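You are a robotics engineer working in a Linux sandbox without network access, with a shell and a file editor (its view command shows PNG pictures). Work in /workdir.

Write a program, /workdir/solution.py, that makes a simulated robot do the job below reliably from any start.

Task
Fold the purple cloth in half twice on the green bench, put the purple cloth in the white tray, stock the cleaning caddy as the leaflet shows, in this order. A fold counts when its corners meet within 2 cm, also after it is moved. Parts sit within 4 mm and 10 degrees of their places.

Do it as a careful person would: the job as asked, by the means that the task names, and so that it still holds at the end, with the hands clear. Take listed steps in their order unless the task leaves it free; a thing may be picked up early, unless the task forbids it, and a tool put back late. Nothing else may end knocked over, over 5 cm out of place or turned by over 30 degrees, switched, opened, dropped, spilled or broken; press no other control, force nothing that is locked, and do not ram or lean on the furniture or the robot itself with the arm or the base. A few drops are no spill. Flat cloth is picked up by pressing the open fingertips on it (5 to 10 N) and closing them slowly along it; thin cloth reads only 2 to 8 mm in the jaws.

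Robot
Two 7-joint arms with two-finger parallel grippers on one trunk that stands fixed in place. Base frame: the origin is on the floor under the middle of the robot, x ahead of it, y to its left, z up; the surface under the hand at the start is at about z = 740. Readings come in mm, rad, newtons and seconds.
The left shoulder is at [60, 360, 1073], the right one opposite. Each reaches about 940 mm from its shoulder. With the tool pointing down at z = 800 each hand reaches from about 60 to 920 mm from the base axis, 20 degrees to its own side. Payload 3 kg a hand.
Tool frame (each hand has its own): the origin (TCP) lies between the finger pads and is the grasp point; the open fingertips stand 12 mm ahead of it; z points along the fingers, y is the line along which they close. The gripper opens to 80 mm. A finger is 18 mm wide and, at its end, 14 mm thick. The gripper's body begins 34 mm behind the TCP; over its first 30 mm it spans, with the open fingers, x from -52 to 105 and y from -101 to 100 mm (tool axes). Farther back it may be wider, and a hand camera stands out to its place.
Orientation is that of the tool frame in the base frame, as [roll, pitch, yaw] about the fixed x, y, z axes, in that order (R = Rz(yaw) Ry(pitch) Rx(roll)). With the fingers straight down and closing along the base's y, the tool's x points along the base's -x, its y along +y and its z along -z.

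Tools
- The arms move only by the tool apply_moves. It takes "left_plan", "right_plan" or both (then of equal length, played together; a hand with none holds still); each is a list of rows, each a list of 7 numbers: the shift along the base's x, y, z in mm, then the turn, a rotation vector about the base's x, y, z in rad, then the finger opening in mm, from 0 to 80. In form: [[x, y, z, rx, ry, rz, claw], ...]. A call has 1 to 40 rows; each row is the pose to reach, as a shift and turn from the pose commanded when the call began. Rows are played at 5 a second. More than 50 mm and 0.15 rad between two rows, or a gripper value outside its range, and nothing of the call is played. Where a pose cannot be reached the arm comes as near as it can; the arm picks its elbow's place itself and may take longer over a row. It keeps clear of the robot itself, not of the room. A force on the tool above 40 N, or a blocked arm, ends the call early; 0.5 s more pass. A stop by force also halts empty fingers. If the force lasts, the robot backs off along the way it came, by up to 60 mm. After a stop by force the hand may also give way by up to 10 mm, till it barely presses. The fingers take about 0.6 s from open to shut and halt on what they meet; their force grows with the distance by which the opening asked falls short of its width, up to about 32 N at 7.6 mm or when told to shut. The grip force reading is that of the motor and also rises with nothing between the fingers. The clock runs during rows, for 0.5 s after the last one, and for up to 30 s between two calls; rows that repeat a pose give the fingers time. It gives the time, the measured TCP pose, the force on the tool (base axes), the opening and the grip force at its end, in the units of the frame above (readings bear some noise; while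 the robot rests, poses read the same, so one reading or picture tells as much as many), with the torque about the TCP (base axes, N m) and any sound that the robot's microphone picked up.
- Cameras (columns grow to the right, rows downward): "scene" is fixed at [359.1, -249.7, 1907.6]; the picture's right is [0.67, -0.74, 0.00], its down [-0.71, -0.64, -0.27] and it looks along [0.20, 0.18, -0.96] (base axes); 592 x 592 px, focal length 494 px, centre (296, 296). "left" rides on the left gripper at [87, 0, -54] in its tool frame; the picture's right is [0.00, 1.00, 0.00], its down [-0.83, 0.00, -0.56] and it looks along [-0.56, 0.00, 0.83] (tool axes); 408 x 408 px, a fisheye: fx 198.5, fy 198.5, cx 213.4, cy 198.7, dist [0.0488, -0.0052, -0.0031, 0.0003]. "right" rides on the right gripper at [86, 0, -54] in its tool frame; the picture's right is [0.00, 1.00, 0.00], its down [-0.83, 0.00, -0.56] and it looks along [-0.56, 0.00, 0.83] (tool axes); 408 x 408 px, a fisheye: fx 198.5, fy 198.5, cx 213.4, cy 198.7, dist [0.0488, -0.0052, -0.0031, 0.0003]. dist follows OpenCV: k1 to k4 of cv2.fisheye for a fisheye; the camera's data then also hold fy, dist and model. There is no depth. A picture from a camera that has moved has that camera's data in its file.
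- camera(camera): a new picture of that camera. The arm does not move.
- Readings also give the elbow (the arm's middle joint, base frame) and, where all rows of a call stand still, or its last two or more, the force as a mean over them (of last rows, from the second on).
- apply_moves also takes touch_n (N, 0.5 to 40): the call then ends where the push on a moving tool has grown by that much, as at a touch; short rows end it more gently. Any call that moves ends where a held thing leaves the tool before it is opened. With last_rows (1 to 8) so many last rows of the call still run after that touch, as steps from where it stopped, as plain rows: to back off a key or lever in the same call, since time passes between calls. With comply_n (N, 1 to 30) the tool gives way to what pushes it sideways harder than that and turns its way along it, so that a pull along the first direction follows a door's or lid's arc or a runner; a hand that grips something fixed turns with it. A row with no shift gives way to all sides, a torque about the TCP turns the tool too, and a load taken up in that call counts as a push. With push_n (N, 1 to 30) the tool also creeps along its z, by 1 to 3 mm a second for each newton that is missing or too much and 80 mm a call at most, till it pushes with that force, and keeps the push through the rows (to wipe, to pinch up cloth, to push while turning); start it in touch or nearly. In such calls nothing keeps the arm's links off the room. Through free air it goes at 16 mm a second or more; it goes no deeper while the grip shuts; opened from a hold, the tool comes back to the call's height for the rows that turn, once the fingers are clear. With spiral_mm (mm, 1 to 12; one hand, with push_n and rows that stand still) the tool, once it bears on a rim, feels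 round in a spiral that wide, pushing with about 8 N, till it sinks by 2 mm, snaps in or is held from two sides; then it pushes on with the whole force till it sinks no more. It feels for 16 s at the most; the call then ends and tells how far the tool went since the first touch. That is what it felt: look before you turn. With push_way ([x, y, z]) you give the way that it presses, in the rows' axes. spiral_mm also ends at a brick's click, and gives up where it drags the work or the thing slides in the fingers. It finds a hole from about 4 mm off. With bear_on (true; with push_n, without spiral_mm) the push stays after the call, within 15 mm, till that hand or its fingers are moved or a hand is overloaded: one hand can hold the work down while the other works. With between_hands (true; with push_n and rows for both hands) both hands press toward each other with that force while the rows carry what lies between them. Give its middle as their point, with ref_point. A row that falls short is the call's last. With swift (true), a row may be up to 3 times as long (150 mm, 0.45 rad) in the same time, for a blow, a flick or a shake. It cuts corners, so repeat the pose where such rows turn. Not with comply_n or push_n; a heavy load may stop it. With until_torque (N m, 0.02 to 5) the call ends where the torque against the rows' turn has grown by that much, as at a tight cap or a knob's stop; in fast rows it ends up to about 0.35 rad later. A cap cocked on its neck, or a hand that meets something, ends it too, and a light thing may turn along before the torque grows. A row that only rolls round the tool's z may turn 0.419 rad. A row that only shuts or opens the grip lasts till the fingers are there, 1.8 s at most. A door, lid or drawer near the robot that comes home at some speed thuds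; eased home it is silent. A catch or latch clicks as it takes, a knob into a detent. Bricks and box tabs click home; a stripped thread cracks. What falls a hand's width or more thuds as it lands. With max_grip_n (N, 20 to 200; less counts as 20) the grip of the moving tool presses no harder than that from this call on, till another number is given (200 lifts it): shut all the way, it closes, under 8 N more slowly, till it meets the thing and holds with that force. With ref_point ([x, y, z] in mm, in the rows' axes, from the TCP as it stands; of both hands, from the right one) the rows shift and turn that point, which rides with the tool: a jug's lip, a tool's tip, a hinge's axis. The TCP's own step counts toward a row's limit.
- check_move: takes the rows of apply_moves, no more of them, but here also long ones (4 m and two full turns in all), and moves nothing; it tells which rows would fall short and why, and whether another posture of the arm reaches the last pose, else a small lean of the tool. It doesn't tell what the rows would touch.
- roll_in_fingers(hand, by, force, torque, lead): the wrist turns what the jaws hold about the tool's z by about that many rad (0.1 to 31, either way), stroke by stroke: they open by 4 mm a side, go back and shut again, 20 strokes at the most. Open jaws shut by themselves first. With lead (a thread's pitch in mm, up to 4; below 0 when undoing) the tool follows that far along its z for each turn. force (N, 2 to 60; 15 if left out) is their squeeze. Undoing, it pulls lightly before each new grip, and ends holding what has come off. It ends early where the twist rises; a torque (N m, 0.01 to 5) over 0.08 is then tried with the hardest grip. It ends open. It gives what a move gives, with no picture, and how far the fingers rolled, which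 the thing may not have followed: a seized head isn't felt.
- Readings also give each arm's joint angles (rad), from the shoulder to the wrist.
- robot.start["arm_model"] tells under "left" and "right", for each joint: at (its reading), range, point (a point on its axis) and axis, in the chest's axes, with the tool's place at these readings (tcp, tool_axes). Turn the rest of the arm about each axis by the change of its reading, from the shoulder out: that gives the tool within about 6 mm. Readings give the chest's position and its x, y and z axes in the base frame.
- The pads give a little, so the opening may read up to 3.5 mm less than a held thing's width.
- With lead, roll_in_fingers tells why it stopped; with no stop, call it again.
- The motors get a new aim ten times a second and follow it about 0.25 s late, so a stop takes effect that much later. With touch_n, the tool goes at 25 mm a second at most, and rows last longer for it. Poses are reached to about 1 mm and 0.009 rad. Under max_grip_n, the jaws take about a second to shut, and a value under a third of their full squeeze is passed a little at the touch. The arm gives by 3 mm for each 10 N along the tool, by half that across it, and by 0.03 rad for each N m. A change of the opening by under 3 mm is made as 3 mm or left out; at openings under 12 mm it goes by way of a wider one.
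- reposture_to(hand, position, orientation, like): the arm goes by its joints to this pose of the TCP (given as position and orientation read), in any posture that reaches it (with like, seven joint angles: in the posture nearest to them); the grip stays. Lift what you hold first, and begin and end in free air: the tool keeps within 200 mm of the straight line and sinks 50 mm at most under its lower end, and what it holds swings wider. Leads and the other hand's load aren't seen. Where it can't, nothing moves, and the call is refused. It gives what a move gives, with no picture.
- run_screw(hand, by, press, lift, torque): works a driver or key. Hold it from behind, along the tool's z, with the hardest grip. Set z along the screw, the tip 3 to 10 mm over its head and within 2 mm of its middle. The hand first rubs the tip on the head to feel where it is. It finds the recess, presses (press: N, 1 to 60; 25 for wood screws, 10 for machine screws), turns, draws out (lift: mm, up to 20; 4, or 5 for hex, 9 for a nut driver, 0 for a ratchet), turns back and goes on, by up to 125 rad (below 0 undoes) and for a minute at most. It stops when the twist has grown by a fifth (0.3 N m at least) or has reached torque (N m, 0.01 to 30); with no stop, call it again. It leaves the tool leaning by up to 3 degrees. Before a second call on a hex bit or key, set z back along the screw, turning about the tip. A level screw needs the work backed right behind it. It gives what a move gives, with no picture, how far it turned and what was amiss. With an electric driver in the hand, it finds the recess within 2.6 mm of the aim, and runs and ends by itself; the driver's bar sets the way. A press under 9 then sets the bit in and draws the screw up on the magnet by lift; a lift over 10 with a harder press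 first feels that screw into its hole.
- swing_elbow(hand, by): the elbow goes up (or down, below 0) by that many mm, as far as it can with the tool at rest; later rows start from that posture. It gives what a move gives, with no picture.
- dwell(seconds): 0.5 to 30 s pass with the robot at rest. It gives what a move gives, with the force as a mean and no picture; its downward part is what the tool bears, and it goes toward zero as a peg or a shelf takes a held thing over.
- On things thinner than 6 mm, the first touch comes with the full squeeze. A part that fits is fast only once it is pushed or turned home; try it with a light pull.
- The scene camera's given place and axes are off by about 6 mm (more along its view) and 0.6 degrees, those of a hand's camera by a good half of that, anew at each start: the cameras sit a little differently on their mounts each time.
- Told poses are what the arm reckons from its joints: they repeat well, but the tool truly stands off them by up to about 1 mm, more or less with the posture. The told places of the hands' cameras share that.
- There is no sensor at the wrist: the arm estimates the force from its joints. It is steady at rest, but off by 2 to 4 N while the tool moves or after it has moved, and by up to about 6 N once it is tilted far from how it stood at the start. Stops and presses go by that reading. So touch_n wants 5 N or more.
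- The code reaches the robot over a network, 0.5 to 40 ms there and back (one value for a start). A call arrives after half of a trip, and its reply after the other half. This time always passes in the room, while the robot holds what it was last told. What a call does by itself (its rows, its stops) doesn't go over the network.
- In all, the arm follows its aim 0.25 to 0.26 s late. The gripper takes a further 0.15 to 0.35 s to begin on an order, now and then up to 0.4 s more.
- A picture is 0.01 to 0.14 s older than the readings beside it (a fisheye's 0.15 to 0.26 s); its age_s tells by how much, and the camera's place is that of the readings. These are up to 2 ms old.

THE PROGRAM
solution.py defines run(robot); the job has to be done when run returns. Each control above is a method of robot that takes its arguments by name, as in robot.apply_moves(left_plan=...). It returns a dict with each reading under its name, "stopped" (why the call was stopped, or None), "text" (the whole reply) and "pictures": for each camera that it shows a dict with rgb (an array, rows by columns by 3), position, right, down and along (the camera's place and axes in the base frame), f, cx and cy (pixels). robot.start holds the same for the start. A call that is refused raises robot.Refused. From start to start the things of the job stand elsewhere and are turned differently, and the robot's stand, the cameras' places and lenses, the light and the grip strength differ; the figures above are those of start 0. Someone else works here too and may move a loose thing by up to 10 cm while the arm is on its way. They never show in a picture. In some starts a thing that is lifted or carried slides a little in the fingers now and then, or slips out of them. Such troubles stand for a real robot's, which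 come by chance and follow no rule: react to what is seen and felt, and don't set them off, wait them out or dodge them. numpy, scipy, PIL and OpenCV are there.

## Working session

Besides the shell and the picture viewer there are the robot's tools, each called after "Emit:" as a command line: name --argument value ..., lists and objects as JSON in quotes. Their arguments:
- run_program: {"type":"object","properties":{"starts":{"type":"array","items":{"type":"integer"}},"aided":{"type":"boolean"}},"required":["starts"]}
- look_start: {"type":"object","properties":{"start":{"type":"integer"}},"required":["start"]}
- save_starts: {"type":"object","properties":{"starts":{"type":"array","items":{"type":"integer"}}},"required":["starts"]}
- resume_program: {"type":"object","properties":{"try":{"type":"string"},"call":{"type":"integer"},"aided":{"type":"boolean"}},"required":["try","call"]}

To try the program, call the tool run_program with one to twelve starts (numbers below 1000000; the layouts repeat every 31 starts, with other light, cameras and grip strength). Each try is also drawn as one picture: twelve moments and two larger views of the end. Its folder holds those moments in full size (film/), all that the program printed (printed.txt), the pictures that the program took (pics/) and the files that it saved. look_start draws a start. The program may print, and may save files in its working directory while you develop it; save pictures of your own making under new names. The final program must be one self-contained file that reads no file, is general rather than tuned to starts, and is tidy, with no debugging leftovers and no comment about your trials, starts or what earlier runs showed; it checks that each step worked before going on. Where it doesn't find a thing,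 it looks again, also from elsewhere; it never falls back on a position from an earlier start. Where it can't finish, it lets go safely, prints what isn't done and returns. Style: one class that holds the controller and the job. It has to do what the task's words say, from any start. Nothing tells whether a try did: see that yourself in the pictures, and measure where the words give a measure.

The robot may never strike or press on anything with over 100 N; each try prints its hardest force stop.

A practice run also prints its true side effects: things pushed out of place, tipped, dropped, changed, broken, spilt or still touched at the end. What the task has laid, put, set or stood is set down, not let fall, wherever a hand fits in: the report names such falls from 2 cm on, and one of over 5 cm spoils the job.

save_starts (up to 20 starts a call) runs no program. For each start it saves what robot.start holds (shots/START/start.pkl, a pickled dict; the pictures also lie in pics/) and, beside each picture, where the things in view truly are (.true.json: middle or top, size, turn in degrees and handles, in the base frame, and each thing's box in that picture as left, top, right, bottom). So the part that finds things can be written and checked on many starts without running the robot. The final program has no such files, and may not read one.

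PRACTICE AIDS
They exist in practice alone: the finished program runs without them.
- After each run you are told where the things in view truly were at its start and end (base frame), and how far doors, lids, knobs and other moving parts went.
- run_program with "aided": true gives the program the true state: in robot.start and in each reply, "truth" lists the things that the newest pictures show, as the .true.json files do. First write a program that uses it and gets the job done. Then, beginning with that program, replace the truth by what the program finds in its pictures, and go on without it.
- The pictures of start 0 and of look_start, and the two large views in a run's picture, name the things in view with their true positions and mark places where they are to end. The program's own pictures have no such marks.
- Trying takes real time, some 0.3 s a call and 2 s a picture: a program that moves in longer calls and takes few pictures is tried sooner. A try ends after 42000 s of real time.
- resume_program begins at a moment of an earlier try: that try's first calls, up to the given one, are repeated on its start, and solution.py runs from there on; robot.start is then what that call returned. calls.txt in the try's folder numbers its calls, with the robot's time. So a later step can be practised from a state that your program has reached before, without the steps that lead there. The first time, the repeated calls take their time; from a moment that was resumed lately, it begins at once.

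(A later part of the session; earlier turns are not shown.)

```bash
cd /workdir && wc -l src/*.py && cat src/a_head.py
```

```text
  286 src/a_head.py
  148 src/b_core.py
  195 src/c_cloth.py
  359 src/d_caddy.py
    8 src/e_tail.py
  996 total
"""Fold the purple cloth twice, lay it in the white tray, then stock the cleaning caddy.

Lengths are in mm and angles in degrees. A hand's "key" is (x, y, z, heading, pitch, lean):
the place of its fingertips, the direction of the line along which they close, how far the
fingers point along that line, and how far they point toward their camera's side.
A thing's "pose" is (x, y, z, heading, tilt, spin): its own z axis is tilted toward the
heading, and the thing is spun about that axis.
"""

from itertools import product

import cv2
import numpy as np
from scipy.ndimage import map_coordinates
from scipy.spatial import cKDTree
from scipy.spatial.transform import Rotation

BENCH = 740.0
HANDS = ("left", "right")
SIDE = {"left": 1, "right": -1}
UP = np.array([0.0, 0.0, 1.0])
RISE = np.array([0.0, 0.0, 1.0, 0.0, 0.0, 0.0])
FINGERTIP = 12.0
SHOULDER = {hand: np.array([60.0, 360.0 * SIDE[hand], 1073.0]) for hand in HANDS}
BENCH_GREEN = np.array([72.0, 108.0, 80.0], np.float32)

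# The cloth's side; how far its hem juts over the bench's edge to be gripped, and how far from its corners.
CLOTH, OVERHANG, INSET = 356.0, 20.0, 22.0

# Joint angles near which an arm looks down, and near which it can pitch its fingers to a hem.
UPRIGHT = {"left": (0.0, 0.1, 0.0, 2.0, 0.0, 1.0, 0.0), "right": (0.4, 0.1, 0.0, 2.2, 0.0, 1.0, 0.4)}
AT_HEM = {"left": (-0.6, 0.95, 1.4, 2.2, -1.15, 0.9, -0.2), "right": (0.6, 0.1, 0.0, 2.5, -0.4, 0.8, -0.7)}

# Hue, half its range and least saturation, in a picture balanced on the bench's green.
HUES = {"green": (133, 27, 0.17), "teal": (180, 16, 0.3), "blue": (220, 17, 0.42),
        "red": (2, 12, 0.5), "orange": (26, 10, 0.55), "yellow": (46, 11, 0.52)}


def lathe(*profile, y=0.0):
    """Points round a convex turned body, from its (height, radius) pairs."""
    heights, radii = np.array(profile, float).T
    levels = np.union1d(heights, np.arange(heights[0], heights[-1], 5))
    turn = np.linspace(0, 2 * np.pi, 32, endpoint=False)
    return np.array([[r * np.cos(a), y + r * np.sin(a), z]
                     for z, r in zip(levels, np.interp(levels, heights, radii)) for a in turn])


def block(xs, ys, zs, pitch=6):
    """Points all through a box."""
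    spans = [np.linspace(a, b, int(np.ceil(abs(b - a) / pitch)) + 1) for a, b in (xs, ys, zs)]
    return np.stack(np.meshgrid(*spans), -1).reshape(-1, 3)


def bands(radius, *heights):
    """Points on the side of a turned body that faces along x."""
    return np.array([[radius * np.cos(a), radius * np.sin(a), z] for z in heights for a in (-0.8, 0, 0.8)])


def part(shape, spots, grip, width, socket, rests, turned=True):
    """A part of the caddy, with its origin moved from its foot up to where it is gripped.

    shape: its convex pieces. spots: points that show its colours, the most telling first.
    socket: its place along the caddy and its foot's height there. rests: its tilts and
    spins on a level top.
    """
    shape = [piece - UP * grip for piece in shape]
    return dict(shape=shape, points=np.vstack(shape), grip=grip, width=width, socket=socket, turned=turned,
                spots=[(colour, points - UP * grip) for colour, points in spots], rests=[(0, 0), *rests])


def square(half, z):
    """Points along the sides of a level square, without its corners."""
    return np.array([(*point, z) for a in np.linspace(-0.8, 0.8, 7) * half for b in (-half, half)
                     for point in ((a, b), (b, a))])


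TRAY = dict(shape=[np.vstack([square(125, 30), square(121, 0)])], turned=False,
            spots=[("white", square(112, 28)), ("green", square(140, 28))])

CADDY_FLOOR, CADDY_RIM = 8.0, 34.0
CADDY_SHAPE = [block((-34, 34), (-114, 114), (0, 6)), lathe((6, 22), (34, 22.5), y=86.3),
               lathe((6, 18), (34, 18), y=33.2), lathe((6, 13), (34, 13), y=-12.5),
               lathe((6, 16), (34, 16), y=-52.3), block((-31, 31), (-105, -83.8), (6, 32))]
CADDY = dict(
    shape=CADDY_SHAPE, points=np.vstack(CADDY_SHAPE), turned=False,
    spots=[("dark", block((-28, -28), (-105, 105), (6, 6), 20)), ("dark", block((28, 28), (-105, 105), (6, 6), 20)),
           ("green", np.vstack([block((-44, -44), (-105, 105), (0, 0), 30),
                                block((-25, 25), (-135, 135), (0, 0), 300)]))])

# The parts in the order of the leaflet.
PARTS = {
    "mister": part(
        [lathe((0, 16.4), (73, 16.4), (78, 15.2), (82, 12.5)), lathe((82, 12.3), (88, 12.3)),
         lathe((88, 10), (96, 10)), lathe((96, 6), (109, 6))],
        [("teal", bands(16, 8, 20)), ("white", bands(16, 40, 56)), ("teal", bands(15, 71, 76))],
        grip=77, width=33, socket=(86.3, CADDY_FLOOR), rests=[(90, 0)]),
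    "cap": part(
        [lathe((0, 13), (26, 13))],
        [("white", np.vstack([bands(8, 9, 17), lathe((21, 6))[::8]])), ("coloured", bands(22, 0)),
         *[("coloured", block((0, 0), (y, y), (8, 18), 10)) for y in (-21, 21)]],
        grip=17, width=26, socket=(86.3, CADDY_FLOOR + 88), rests=[(90, 0), (180, 0)]),
    "blower": part(
        [lathe((0, 12.9), (26, 12.9)), lathe((82, 4.6), (117, 2.2)),
         lathe((24, 12), (35, 19.6), (44, 22.4), (52, 22.9), (62, 21), (72, 16.2), (81, 9.3))],
        [("red", np.vstack([bands(20, 42, 52, 62), bands(-9, 72), block((0, 0), (-19, 19), (48, 58), 40)])),
         ("red", bands(9, 5, 14))],
        grip=97, width=8, socket=(33.2, CADDY_FLOOR), rests=[(79, 0), (108, 0)]),
    "brush": part(
        [lathe((0, 7.7), (62, 7.7)), lathe((62, 6.6), (76, 6.6)),
         lathe((76, 7.2), (93, 9.8), (100, 8.7), (104, 5))],
        [("yellow", bands(6.5, 6, 20, 36, 52)), ("dark", bands(6, 86, 97))],
        grip=72, width=15, socket=(-12.5, CADDY_FLOOR), rests=[(89, 0)]),
    "swab tube": part(
        [lathe((0, 10.7), (70, 10.7)), lathe((70, 11.4), (81, 11.4), (82, 10.4))],
        [("blue", bands(10, 5, 14, 23, 64)), ("white", bands(10, 38, 52, 76))],
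        grip=66, width=23, socket=(-52.3, CADDY_FLOOR), rests=[(90, 0)]),
    "squeegee": part(
        [block((-6, 6), (-26, 26), (0, 52)), block((-2, 2), (-24, 24), (52, 62))],
        [("orange", block((-4, 4), (-22, 22), (4, 40), 15))],
        grip=46, width=52, socket=(-94.4, CADDY_FLOOR), rests=[(90, 0), (90, 90)], turned=False),
}

# The gripper in its tool frame: body, camera, stalk, plug, wrist and forearm; then a finger.
GRIPPER = np.vstack([block((-22, 22), (-101, 101), (-35, -43), 8), block((-22, 22), (-101, 101), (-55, -105), 15),
                     block((76, 113), (-17, 17), (-47, -85), 9), block((25, 80), (-6, 6), (-68, -100), 9),
                     block((-53, -27), (-19, 19), (-44, -86), 9), block((-46, 46), (-46, 46), (-105, -190), 19),
                     block((-90, 90), (-90, 90), (-200, -300), 30)])
FINGER = np.vstack([block((-10, 10), (0, 14), (12, -8), 5), block((-11, 11), (8, 27), (-14, -35), 7)])


def axes(heading):
    """The level unit vectors along a heading and to its left."""
    c, s = np.cos(np.radians(heading)), np.sin(np.radians(heading))
    return np.array([c, s, 0.0]), np.array([-s, c, 0.0])


def heading_of(vector):
    return np.degrees(np.arctan2(vector[1], vector[0]))


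def tool_pose(hand, key):
    """The TCP and the tool's axes for a key."""
    side = SIDE[hand]
    turn = Rotation.from_euler("ZYX", [key[3], -key[4], side * key[5]], degrees=True).as_matrix()
    frame = turn @ np.array([[0, side, 0], [side, 0, 0], [0, 0, -1.0]])
    return np.array(key[:3], float) - FINGERTIP * frame[:, 2], frame


def frames(poses):
    return Rotation.from_euler("ZYZ", np.asarray(poses, float)[..., 3:], degrees=True).as_matrix()


def placed(points, poses):
    """The points of a thing at a pose, or at each of many."""
    return points @ frames(poses).swapaxes(-1, -2) + np.asarray(poses, float)[..., None, :3]


def resting(thing, x, y, heading, tilt=0, spin=0):
    """The pose of a thing that rests on the bench."""
    pose = np.array([x, y, 0, heading, tilt, spin], float)
    return pose + RISE * (BENCH - placed(thing["points"], pose)[:, 2].min())


def project(view, points):
    """Where points show in a hand camera's fisheye picture."""
    rays = np.asarray(points, float) - view["position"]
    x, y, z = rays @ view["right"], rays @ view["down"], rays @ view["along"]
    radius = np.hypot(x, y) + 1e-9
    angle = np.minimum(np.arctan2(radius, z), 1.6)
    scale = angle * np.polyval([*view["dist"][::-1], 1], angle * angle) / radius
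    return np.stack([view["cx"] + view["f"] * scale * x, view["cy"] + view["fy"] * scale * y], -1)


def sample(image, pixels):
    """An image's values at any pixels, 0 outside it."""
    if image.ndim == 3:
        return np.stack([sample(image[..., k], pixels) for k in range(3)], -1)
    return map_coordinates(image, pixels.reshape(-1, 2).T[::-1], order=1).reshape(pixels.shape[:-1])


def colour_maps(rgb):
    """The picture balanced on the bench's green, and how well each pixel fits each colour."""
    def ramp(value, middle, width):
        return np.clip((value - middle) / width + 0.5, 0, 1)

    image = cv2.GaussianBlur(rgb.astype(np.float32), (0, 0), 0.6)
    hue, saturation, value = cv2.split(cv2.cvtColor(image, cv2.COLOR_RGB2HSV))
    bench = (hue > 100) & (hue < 175) & (saturation > 0.22) & (value > 25)
    if bench.sum() > 500:
        image = image * BENCH_GREEN / np.median(image[bench], axis=0)
    hue, saturation, value = cv2.split(cv2.cvtColor(image, cv2.COLOR_RGB2HSV))
    maps = {name: ramp(half, np.abs((hue - middle + 180) % 360 - 180), 6) * ramp(saturation, least, 0.1)
            * ramp(value, 18, 10) for name, (middle, half, least) in HUES.items()}
    red, green, blue = cv2.split(image)
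    maps["purple"] = ramp(np.minimum(blue - green, 2 * (red - green)) / (red + green + blue + 30), 0.045, 0.05)
    maps["white"] = ramp(0.19, saturation, 0.08) * ramp(value, 70, 20)
    maps["coloured"] = 1 - maps["white"]
    maps["dark"] = ramp(0.2, saturation * value / (value + 15), 0.08) * ramp(90, value, 20) * ramp(value, 6, 4)
    return dict(maps, image=image)


def plan_view(views, colour, xs, ys, z=BENCH):
    """How much of a colour each view shows on a level grid: rows by x, columns by y."""
    grid = np.stack(np.meshgrid(xs, ys, [z], indexing="ij"), -1)[:, :, 0]
    return np.array([sample(view[colour], project(view, grid)) for view in views])


def search(score, centre, spans, count=300, rounds=8):
    """The best-scoring values, and their score, in a box round a centre that narrows in each round."""
    centre, spans = np.array(centre, float), np.array(spans, float)
    scatter = np.random.default_rng(0).uniform(-1, 1, (rounds, count, len(spans)))
    scatter[:, 0] = 0
    for offsets in scatter:
        trials = centre + offsets * spans
        values = score(trials)
        centre, spans = trials[np.argmax(values)], spans * 0.58
    return centre, values.max()


def outline_of(view, points):
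    return cv2.convexHull(project(view, points).astype(np.float32), returnPoints=False)[:, 0]


def silhouette(view, shape, pose):
    """Points of a shape on its outline in a picture, and the outline's outward normals."""
    rings = []
    for piece in shape:
        hull = piece[outline_of(view, placed(piece, pose))]
        points = np.array([a + (b - a) * (k + 0.5) / n for a, b in zip(hull, np.roll(hull, -1, 0))
                           for n in [max(1, int(np.linalg.norm(b - a) / 3))] for k in range(n)])
        rings.append((points, project(view, placed(points, pose)).astype(np.float32)))
    kept = []
    for points, pixels in rings:
        tangents = np.roll(pixels, -1, 0) - np.roll(pixels, 1, 0)
        normals = tangents[:, ::-1] * [1, -1] / (np.linalg.norm(tangents, axis=1)[:, None] + 1e-9)
        kept += [(point, normal) for point, normal, pixel in zip(points, normals, pixels + normals)
                 if all(cv2.pointPolygonTest(other, tuple(pixel), False) < 0
                        for _, other in rings if other is not pixels)]
    return [np.array(column) for column in zip(*kept)]


def colour_fit(views, thing, poses):
    """For each pose, how well the views show the thing's colours there, from 0 to 1."""
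    poses, total = np.array(poses, float, ndmin=2), 0
    for view in views:
        if thing["turned"]:
            poses[:, 5] = 0
            poses[:, 5] = heading_of(np.einsum("nij,ni->jn", frames(poses), view["position"] - poses[:, :3]))
        total = total + np.prod([sample(view[colour], project(view, placed(spots, poses))).mean(1)
                                 for colour, spots in thing["spots"]], axis=0)
    return total / len(views)


def edge_fit(views, thing, pose, spans):
    """The pose near a guess at which the thing's outline lies best on the views' edges, and how well."""
    outlines = [silhouette(view, thing["shape"], pose) for view in views]

    def score(poses):
        total = 0
        for view, (points, normals) in zip(views, outlines):
            pixels = project(view, placed(points, poses))
            step = sample(view["image"], pixels + normals) - sample(view["image"], pixels - normals)
            contrast = np.linalg.norm(step, axis=-1)
            total = total + (contrast / (contrast + 30)).mean(1)
        return total / len(views)

    return search(score, pose, spans)


def hem_fit(views, hem):
    """The end of a cloth that lies flat, near a guess: x and y of its middle, heading into the cloth, width."""
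    outline = np.array([(0, a, 1, 0) for a in np.linspace(-0.48, 0.48, 16)]
                       + [(b, a, 0, -2 * a) for a in (-0.5, 0.5) for b in np.linspace(4, 60, 8)])
    margins = np.array([1, 2.5, 5, 9, 15])[:, None, None, None]

    def score(hems):
        along, across = [np.array(vectors)[:, None] for vectors in zip(*map(axes, hems[:, 2]))]
        middles = np.column_stack([hems[:, :2], np.full(len(hems), BENCH + 1)])[:, None]
        points = middles + outline[:, :1] * along + outline[:, 1:2] * hems[:, 3, None, None] * across
        inward = margins * (outline[:, 2:3] * along + outline[:, 3:] * across)
        return sum(sign * sample(view["purple"], project(view, points + sign * inward)).mean((0, 2))
                   for view in views for sign in (1, -1))

    return search(score, hem, (25, 25, 7, 14), 200, 10)
```

```bash
cd /workdir && cat src/b_core.py src/c_cloth.py
```

```text
class Job:
    """The controller of both arms, and the job that they do."""

    def __init__(self, robot):
        self.robot = robot
        self.reading = robot.start
        self.key = {hand: np.array([*self.fingertips(hand), 90.0 * SIDE[hand], 0, 0]) for hand in HANDS}
        self.gap = {hand: 80.0 for hand in HANDS}
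        self.mount = {}
        self.edge = self.back = self.tray = self.caddy = self.clutter = None
        self.parts, self.stocked, self.clicked = {}, set(), False

    # Motion

    def measured(self, hand):
        turn = Rotation.from_euler("xyz", self.reading[f"{hand}_orientation"]).as_matrix()
        return np.array(self.reading[f"{hand}_position"], float), turn

    def fingertips(self, hand):
        position, frame = self.measured(hand)
        return position + FINGERTIP * frame[:, 2]

    def jaws(self, hand):
        return self.reading[f"{hand}_finger_gap"]

    def row(self, hand, key):
        (position, frame), (now, facing) = tool_pose(hand, key), self.measured(hand)
        turn = Rotation.from_matrix(frame @ facing.T).as_rotvec()
        return [float(value) for value in (*(position - now), *turn, self.gap[hand])]

    @staticmethod
    def steps(paths, stride, turn):
        """Keys in even steps along paths of equal length, indexed by step and path."""
        keys = np.array(paths, float).swapaxes(0, 1)
        steps = []
        for a, b in zip(keys, keys[1:]):
            count = max(np.linalg.norm((b - a)[:, :3], axis=1).max() / stride,
                        np.abs(b - a)[:, 3:].sum(1).max() / turn)
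            steps += list(np.linspace(a, b, int(np.ceil(count - 0.01)) + 1)[1:])
        return np.array(steps or keys[-1:])

    def move(self, paths, stride=35.0, turn=6.5, hold=0, may_stop=False, **options):
        """Play the hands' paths of keys together. Tells whether they ran to their end."""
        steps = self.steps([[self.key[hand], *path] for hand, path in paths.items()], stride, turn)
        steps = np.concatenate([steps] + [steps[-1:]] * hold)
        for first in range(0, len(steps), 40):
            batch = dict(zip(paths, steps[first:first + 40].swapaxes(0, 1)))
            plans = {f"{hand}_plan": [self.row(hand, key) for key in keys] for hand, keys in batch.items()}
            self.reading = self.robot.apply_moves(**plans, **options)
            text = self.reading["text"]
            trouble = self.reading["stopped"] or ("out of reach" in text and "a pose was out of reach")
            for hand, keys in batch.items():
                misses = [np.linalg.norm(np.multiply(self.row(hand, key)[:6], [1, 1, 1, 100, 100, 100]))
                          for key in keys]
                self.key[hand] = np.array([*self.fingertips(hand), *keys[np.argmin(misses) if trouble else -1, 3:]])
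            if trouble and not may_stop:
                raise RuntimeError(f"a move ended early: {trouble}")
            if trouble:
                return False
        return True

    def shift(self, hands, shift, **options):
        return self.move({hand: [self.key[hand] + [*shift, 0, 0, 0]] for hand in hands}, **options)

    @staticmethod
    def ends(bar, span):
        """The hands' keys at the ends of a level bar: x, y, z, heading, both pitches and both leans."""
        return {hand: (*(bar[:3] + SIDE[hand] * span / 2 * axes(bar[3])[1]), bar[3], bar[4 + i], bar[6 + i])
                for i, hand in enumerate(HANDS)}

    def sweep(self, bars, span, **options):
        """Move both hands as one, from bar to bar."""
        keys = [self.ends(bar, span) for bar in (bars[0], *self.steps([bars], options.get("stride", 20), 8)[:, 0])]
        return self.move({hand: [pair[hand] for pair in keys] for hand in HANDS}, **options)

    def rise(self, hands, height, **options):
        """Bring the fingertips straight up, unless they are that high above the bench already."""
        if min(self.key[hand][2] for hand in hands) < BENCH + height - 2:
            self.move({hand: [self.key[hand] + RISE * max(0, BENCH + height - self.key[hand][2])]
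                       for hand in hands}, **{"stride": 20, **options})

    def settle(self, hand, key):
        """Go to a key and take out what the arm misses it by."""
        for _ in range(2):
            if np.abs(key - self.key[hand]).max() > 0.4:
                self.move({hand: [key]}, stride=15, hold=1)

    def set_jaws(self, hands, gap, **options):
        for hand in hands:
            self.gap[hand] = float(np.clip(gap, 0, 80))
        self.shift(hands, (0, 0, 0), hold=2, may_stop=True, **options)

    def in_reach(self, hand, path):
        rows = [self.row(hand, key) for key in self.steps([[self.key[hand], *path]], 150, 45)[:, 0]]
        try:
            return "every row is in reach" in self.robot.check_move(**{f"{hand}_plan": rows})["text"]
        except self.robot.Refused:
            return False

    def reposture(self, hand, key, like):
        position, frame = tool_pose(hand, key)
        orientation = Rotation.from_matrix(frame).as_euler("xyz")
        self.reading = self.robot.reposture_to(hand=hand, position=position.tolist(),
                                               orientation=orientation.tolist(), like=list(like))
        self.key[hand] = np.array([*self.fingertips(hand), *key[3:]])
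        if self.reading["stopped"]:
            raise RuntimeError(f"a change of posture ended early: {self.reading['stopped']}")

    # Cameras

    def look(self, hand):
        """A new picture from a hand's camera, with its place corrected and its colour maps."""
        picture = self.robot.camera(camera=hand)["pictures"][hand]
        view = {name: np.array(picture[name], float)
                for name in ("position", "right", "down", "along", "f", "fy", "cx", "cy", "dist")}
        view.update(colour_maps(picture["rgb"]))
        if hand not in self.mount:
            self.mount[hand] = self.mount_error(hand, view)
        view["position"] += self.measured(hand)[1] @ self.mount[hand]
        return view

    def mount_error(self, hand, view):
        """How far a camera sits off its told place, from the edges of the open finger pads."""
        lines = [((49.2, -3), (49.2, 8), (1, 0)), ((40.5, 9.9), (47.5, 9.9), (0, 1)),
                 ((47, -7), (41, -12.5), (0.68, -0.73))]
        points = np.array([[9, side * y, z] for side in (1, -1) for a, b, _ in lines
                           for y, z in np.linspace(a, b, 7)])
        normals = np.array([[0, side * y, z] for side in (1, -1) for *_, (y, z) in lines for _ in range(7)])
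        frame = self.measured(hand)[1]
        tcp = view["position"] - frame @ [86.5, 0, -53.7]

        def score(errors, grey, width):
            outer, inner = [sample(grey, project(view, tcp + (points + s * normals - errors[:, None]) @ frame.T))
                            for s in (width, -width)]
            return (outer - inner).mean(1)

        grey = view["image"].mean(2)
        rough, _ = search(lambda errors: score(errors, np.log(grey + 15), 2.0), (0, 0, 0), (13, 9, 13), 7000, 1)
        return search(lambda errors: score(errors, grey, 0.7), rough, (2.5, 2.5, 2.5))[0]

    def view_from(self, hand, x, y, z, rise=150):
        """Look ahead and down from above the things on the bench."""
        reach = np.array([x, y]) - SHOULDER[hand][:2]
        x, y = SHOULDER[hand][:2] + reach * min(1, 760 / np.linalg.norm(reach))
        self.rise([hand], rise)
        self.move({hand: [(x, y, z, 90 * SIDE[hand], 0, 0)]}, stride=45, turn=8, hold=1)
        return self.look(hand)

    # Finding the cloth and the tray

    def find_edge(self, view):
        """The x of the bench's front edge, where its green begins."""
        xs, ys = np.arange(300, 600, 0.5), view["position"][1] + np.arange(-350, 350, 5)
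        green = plan_view([view], "green", xs, ys)[0]
        return xs[np.argmax((green[8:] - green[:-8]).sum(1)) + 4]

    def find_tray(self, views):
        poses = [(x, y, BENCH, heading, 0, 0) for x in np.arange(self.edge + 110, self.edge + 480, 12)
                 for y in range(-700, 100, 12) for heading in range(-45, 45, 9)]
        rough = poses[np.argmax(colour_fit(views, TRAY, poses))]
        pose, fit = search(lambda trials: colour_fit(views, TRAY, trials), rough, (12, 12, 0, 8, 0, 0))
        for span in (10, 3):
            pose = edge_fit(views, TRAY, pose, (span, span, 0, span / 2, 0, 0))[0]
        return pose if fit > 0.35 else None

    def find_cloth(self, view):
        """The cloth's near hem and its length from there, or None if it doesn't lie as a rectangle."""
        xs, ys = np.arange(self.edge - 60, self.edge + 600, 2), np.arange(-750, 450, 2)
        purple = cv2.morphologyEx((plan_view([view], "purple", xs, ys)[0] > 0.5).astype(np.uint8),
                                  cv2.MORPH_OPEN, np.ones((9, 9)))
        patch = max(cv2.findContours(purple, cv2.RETR_EXTERNAL, cv2.CHAIN_APPROX_SIMPLE)[0],
                    key=cv2.contourArea, default=None)
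        if patch is None or cv2.contourArea(patch) < 0.85 * np.prod(cv2.minAreaRect(patch)[1]):
            return None
        corners = cv2.boxPoints(cv2.minAreaRect(patch))[:, ::-1] * 2 + [xs[0], ys[0]]
        middles = (corners + np.roll(corners, 1, 0)) / 2
        near = int(np.argmin(middles[:, 0]))
        heading, width = heading_of(middles[near - 2] - middles[near]), np.linalg.norm(corners[near] - corners[near - 1])
        hem = hem_fit([view], (*middles[near], heading, width))[0]
        far = hem_fit([view], (*middles[near - 2], heading + 180, width))[0]
        return hem, np.linalg.norm(far[:2] - hem[:2])

    def see_cloth(self, y):
        """Find the bench's edge, the tray and the cloth, from more places as long as one is missing."""
        self.set_jaws(HANDS, 80)
        self.rise(HANDS, 150)
        self.move({"left": [(480, 330, 1000, 90, 0, 0)]}, stride=45, turn=8)
        for x, side, z in ((600, 0, 1040), (700, -120, 1080), (560, 120, 1080)):
            view = self.view_from("right", x, max(y + side, -330), z)
            self.edge = self.edge or self.find_edge(view)
            self.tray, cloth = self.find_tray([view]), self.find_cloth(view)
            if self.tray is not None and cloth:
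                return cloth
        raise RuntimeError("the tray can't be found" if cloth else "the cloth doesn't lie flat")

    # Folding the cloth

    def slide(self, hem, goal):
        """Press the right fingertips on the cloth and bring its hem to a place and heading."""
        start, end = [np.array([*(np.append(place[:2], BENCH + 8) + 60 * axes(place[2])[0]), place[2] - 90, 0, 0])
                      for place in (hem, goal)]
        self.move({"right": [start + RISE * 40]})
        self.move({"right": [start]}, stride=16)
        self.move({"right": [start]}, hold=9, push_n=6)
        end[2] = self.key["right"][2]
        self.move({"right": [end]}, stride=7, turn=1.5, hold=1, push_n=6)
        self.shift(["right"], UP * 30, stride=10)

    def bring_to_edge(self, hem):
        """Slide the cloth till its hem juts over the bench's edge. As it droops there, it is squared up before."""
        y = hem[1] + (hem[3] / 2 * axes(hem[2])[0])[1]
        for _ in range(5):
            view = self.view_from("right", hem[0] + 90, hem[1], BENCH + 70 + hem[3] / 4, rise=0)
            hem, fit = hem_fit([view], hem)
            if fit < 0.4:
                raise RuntimeError("the cloth isn't where it was")
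            self.edge = self.find_edge(view)
            ready = abs(hem[2]) < 3 and 3 + abs(np.radians(hem[2])) * hem[3] / 2 < hem[0] - self.edge < 60
            goal = np.array([self.edge + (-OVERHANG if ready else 18), y, 0, hem[3]])
            self.slide(hem, goal)
            if ready:
                return goal
            hem = goal
        raise RuntimeError("the cloth doesn't slide to the bench's edge")

    def hem_path(self, y, leans):
        """Bars that bring the open fingers round the jutting hem, clear of the bench."""
        return [(self.edge + x, y, BENCH + z, 0, pitch, pitch, *np.multiply(leans, 1 + (pitch < 60) / 3))
                for x, z, pitch in ((20, 160, 0), (-9, 90, 30), (-21, 50, 60), (-21, 5, 60), (-4, 2, 60))]

    def grip_hem(self, hem, leans):
        """Take the jutting hem by its faces, near both corners, and lift the cloth till it hangs free."""
        span = hem[3] - 2 * INSET
        over = self.hem_path(hem[1], leans)[0]
        for (hand, key), lean in reversed(list(zip(self.ends(over, span).items(), leans))):
            self.reposture(hand, key, AT_HEM[hand] if lean else UPRIGHT[hand])
        seen, fit = hem_fit([self.look(hand) for hand in HANDS], hem)
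        if fit < 0.5 or np.abs(seen - hem)[:2].max() > 15:
            raise RuntimeError("the cloth isn't where it was")
        path = self.hem_path(seen[1], leans)
        self.gap = dict.fromkeys(HANDS, 58.0)
        self.sweep(path, span, hold=1)
        self.set_jaws(HANDS, 0)
        if min(map(self.jaws, HANDS)) < 0.8:
            self.set_jaws(HANDS, 58)
            self.sweep(path[::-1], span)
            raise RuntimeError("the fingers missed the cloth")
        depth = np.mean([self.key[hand][0] for hand in HANDS]) - hem[0]
        lift = [(self.edge + x, seen[1], BENCH + z, 0, pitch, pitch, *leans)
                for x, z, pitch in ((-4, 60, 52), (3, 170, 30), (33, 310, 5), (53, 366, 0))]
        self.sweep([path[-1], *lift], span)
        return np.array(lift[-1]), span, depth

    def find_tail(self, guess):
        """Where the end of the held cloth lies on the bench, and whether it lies flat there."""
        if min(map(self.jaws, HANDS)) < 0.8:
            raise RuntimeError("the cloth left the fingers")
        seen, fit = hem_fit([self.look(hand) for hand in HANDS], guess)
        return (seen if fit > 0.3 else guess), fit > 0.7 and abs(seen[3] - guess[3]) < 7

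    def fold(self, hem):
        """Lift the cloth by its hem, draw its other end out on the bench and bring the hem over onto that.

        The open cloth is turned in the air, so that an end of its folded strip will face the robot.
        That strip is too stiff to be lowered on its end, and is drawn up over the bench's edge.
        Steps are (distance from the tail, height, both pitches, both leans).
        """
        if hem[3] > 0.75 * CLOTH:
            clear = placed(TRAY["shape"][0], self.tray)[:, 1].max() + CLOTH / 2 + 15
            goal, turn, leans = np.array([self.edge + CLOTH / 2 - 9, max(clear, -30), -90, hem[3]]), 180, (0, 15)
            draw = [(along, z, -30, pitch, *leans) for along, z, pitch in
                    ((-20, 364, 0), (-20, 334, 0), (45, 314, 0), (110, 273, -5), (195, 205, -15), (246, 170, -15),
                     (185, 150, -15))]
            over, height = [(115, 105, -30, -15, *leans), (60, 52, -20, -8, *leans)], 10
        else:
            goal, turn, leans = np.array([self.edge + 18, hem[1], 0, hem[3]]), 0, (-13, 15)
            draw = [(along, z, 0, 0, *np.subtract(leans, spread)) for along, z, spread in
                    ((-72, 375, 0), (-72, 300, 0), (-7, 300, 0), (53, 270, 0), (133, 200, 5), (271, 140, 6),
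                     (170, 143, 3))]
            over, height = [(115, 105, 3, 3, *leans), (60, 52, 18, 18, *leans)], 14

        def bars(tail, steps):
            return [(*(np.append(tail[:2], BENCH + z) + along * axes(tail[2])[0]), tail[2] + turn, *angles)
                    for along, z, *angles in steps]

        last, span, depth = self.grip_hem(hem, leans)
        for tries_left in (2, 1, 0):
            self.sweep([last, *bars(goal, draw)], span, stride=15, hold=2)
            tail, _ = self.find_tail(goal)
            self.sweep(bars(goal, draw[-1:]) + bars(tail, over), span, stride=12, hold=1)
            last = bars(tail, over)[-1]
            tail, flat = self.find_tail([*tail[:3], hem[3]])
            if flat or not tries_left:
                break
            self.sweep([last, *bars(goal, [over[0], (90, 250, *draw[0][2:]), (30, 370, *draw[0][2:])])], span)
            last = bars(goal, [(30, 370, *draw[0][2:])])[0]
        down = [(depth + gap, height + gap, *over[-1][2:]) for gap in (6, 0)]
        self.sweep([last, *bars(tail, down)], span, stride=10)
        self.gap = dict.fromkeys(HANDS, 30.0)
        self.shift(HANDS, UP * 5, hold=3)
        self.shift(HANDS, UP * 70, stride=15)
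        return tail

    def carry(self, hem):
        """Take the folded cloth by its hem and draw it over the tray's floor till it lies there."""
        offset = hem[3] / 2 - 65
        path = [self.ends(bar, 0)["right"] for bar in self.hem_path(hem[1] + offset, (0, 15))]
        self.reposture("right", path[0], AT_HEM["right"])
        self.gap["right"] = 64
        self.move({"right": path}, stride=20, hold=1)
        self.set_jaws(["right"], 0)
        if self.jaws("right") < 3:
            self.set_jaws(["right"], 64)
            self.move({"right": path[::-1]}, stride=20)
            raise RuntimeError("the fingers missed the cloth")
        y = path[0][1]
        self.move({"right": [(self.edge + x, y, BENCH + z, 0, pitch, lean)
                             for x, z, pitch, lean in ((1, 60, 55, 15), (31, 160, 30, 20), (71, 250, 20, 15))]}, stride=15)
        along, across = axes(self.tray[3])
        path = [(*(self.tray[:3] + a * along + (offset - b) * across + z * UP), self.tray[3], 20, 15)
                for a, b, z in ((145, 40, 250), (145, 40, 182), (90, 32, 177), (20, 22, 120), (-40, 14, 60),
                                (-62, 9, 35), (-72, 8, 17))]
        self.move({"right": path[:2]}, stride=25)
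        self.move({"right": path[2:]}, stride=10)
        self.gap["right"] = 20
        self.shift(["right"], UP * 3, hold=3)
        self.shift(["right"], UP * 100, stride=15)

    def put_cloth_away(self):
        """Fold the cloth twice and lay it in the tray, each step by how the cloth is seen to lie."""
        y = -150
        for _ in range(5):
            hem, length = self.see_cloth(y)
            middle = np.append(hem[:2], BENCH) + length / 2 * axes(hem[2])[0]
            y = middle[1]
            if np.linalg.norm(middle - self.tray[:3]) < 100:
                return
            try:
                hem = self.bring_to_edge(hem)
                self.fold(hem) if length > 0.75 * CLOTH else self.carry(hem)
            except RuntimeError as trouble:
                print(f"Looking again, as {trouble}.")
```

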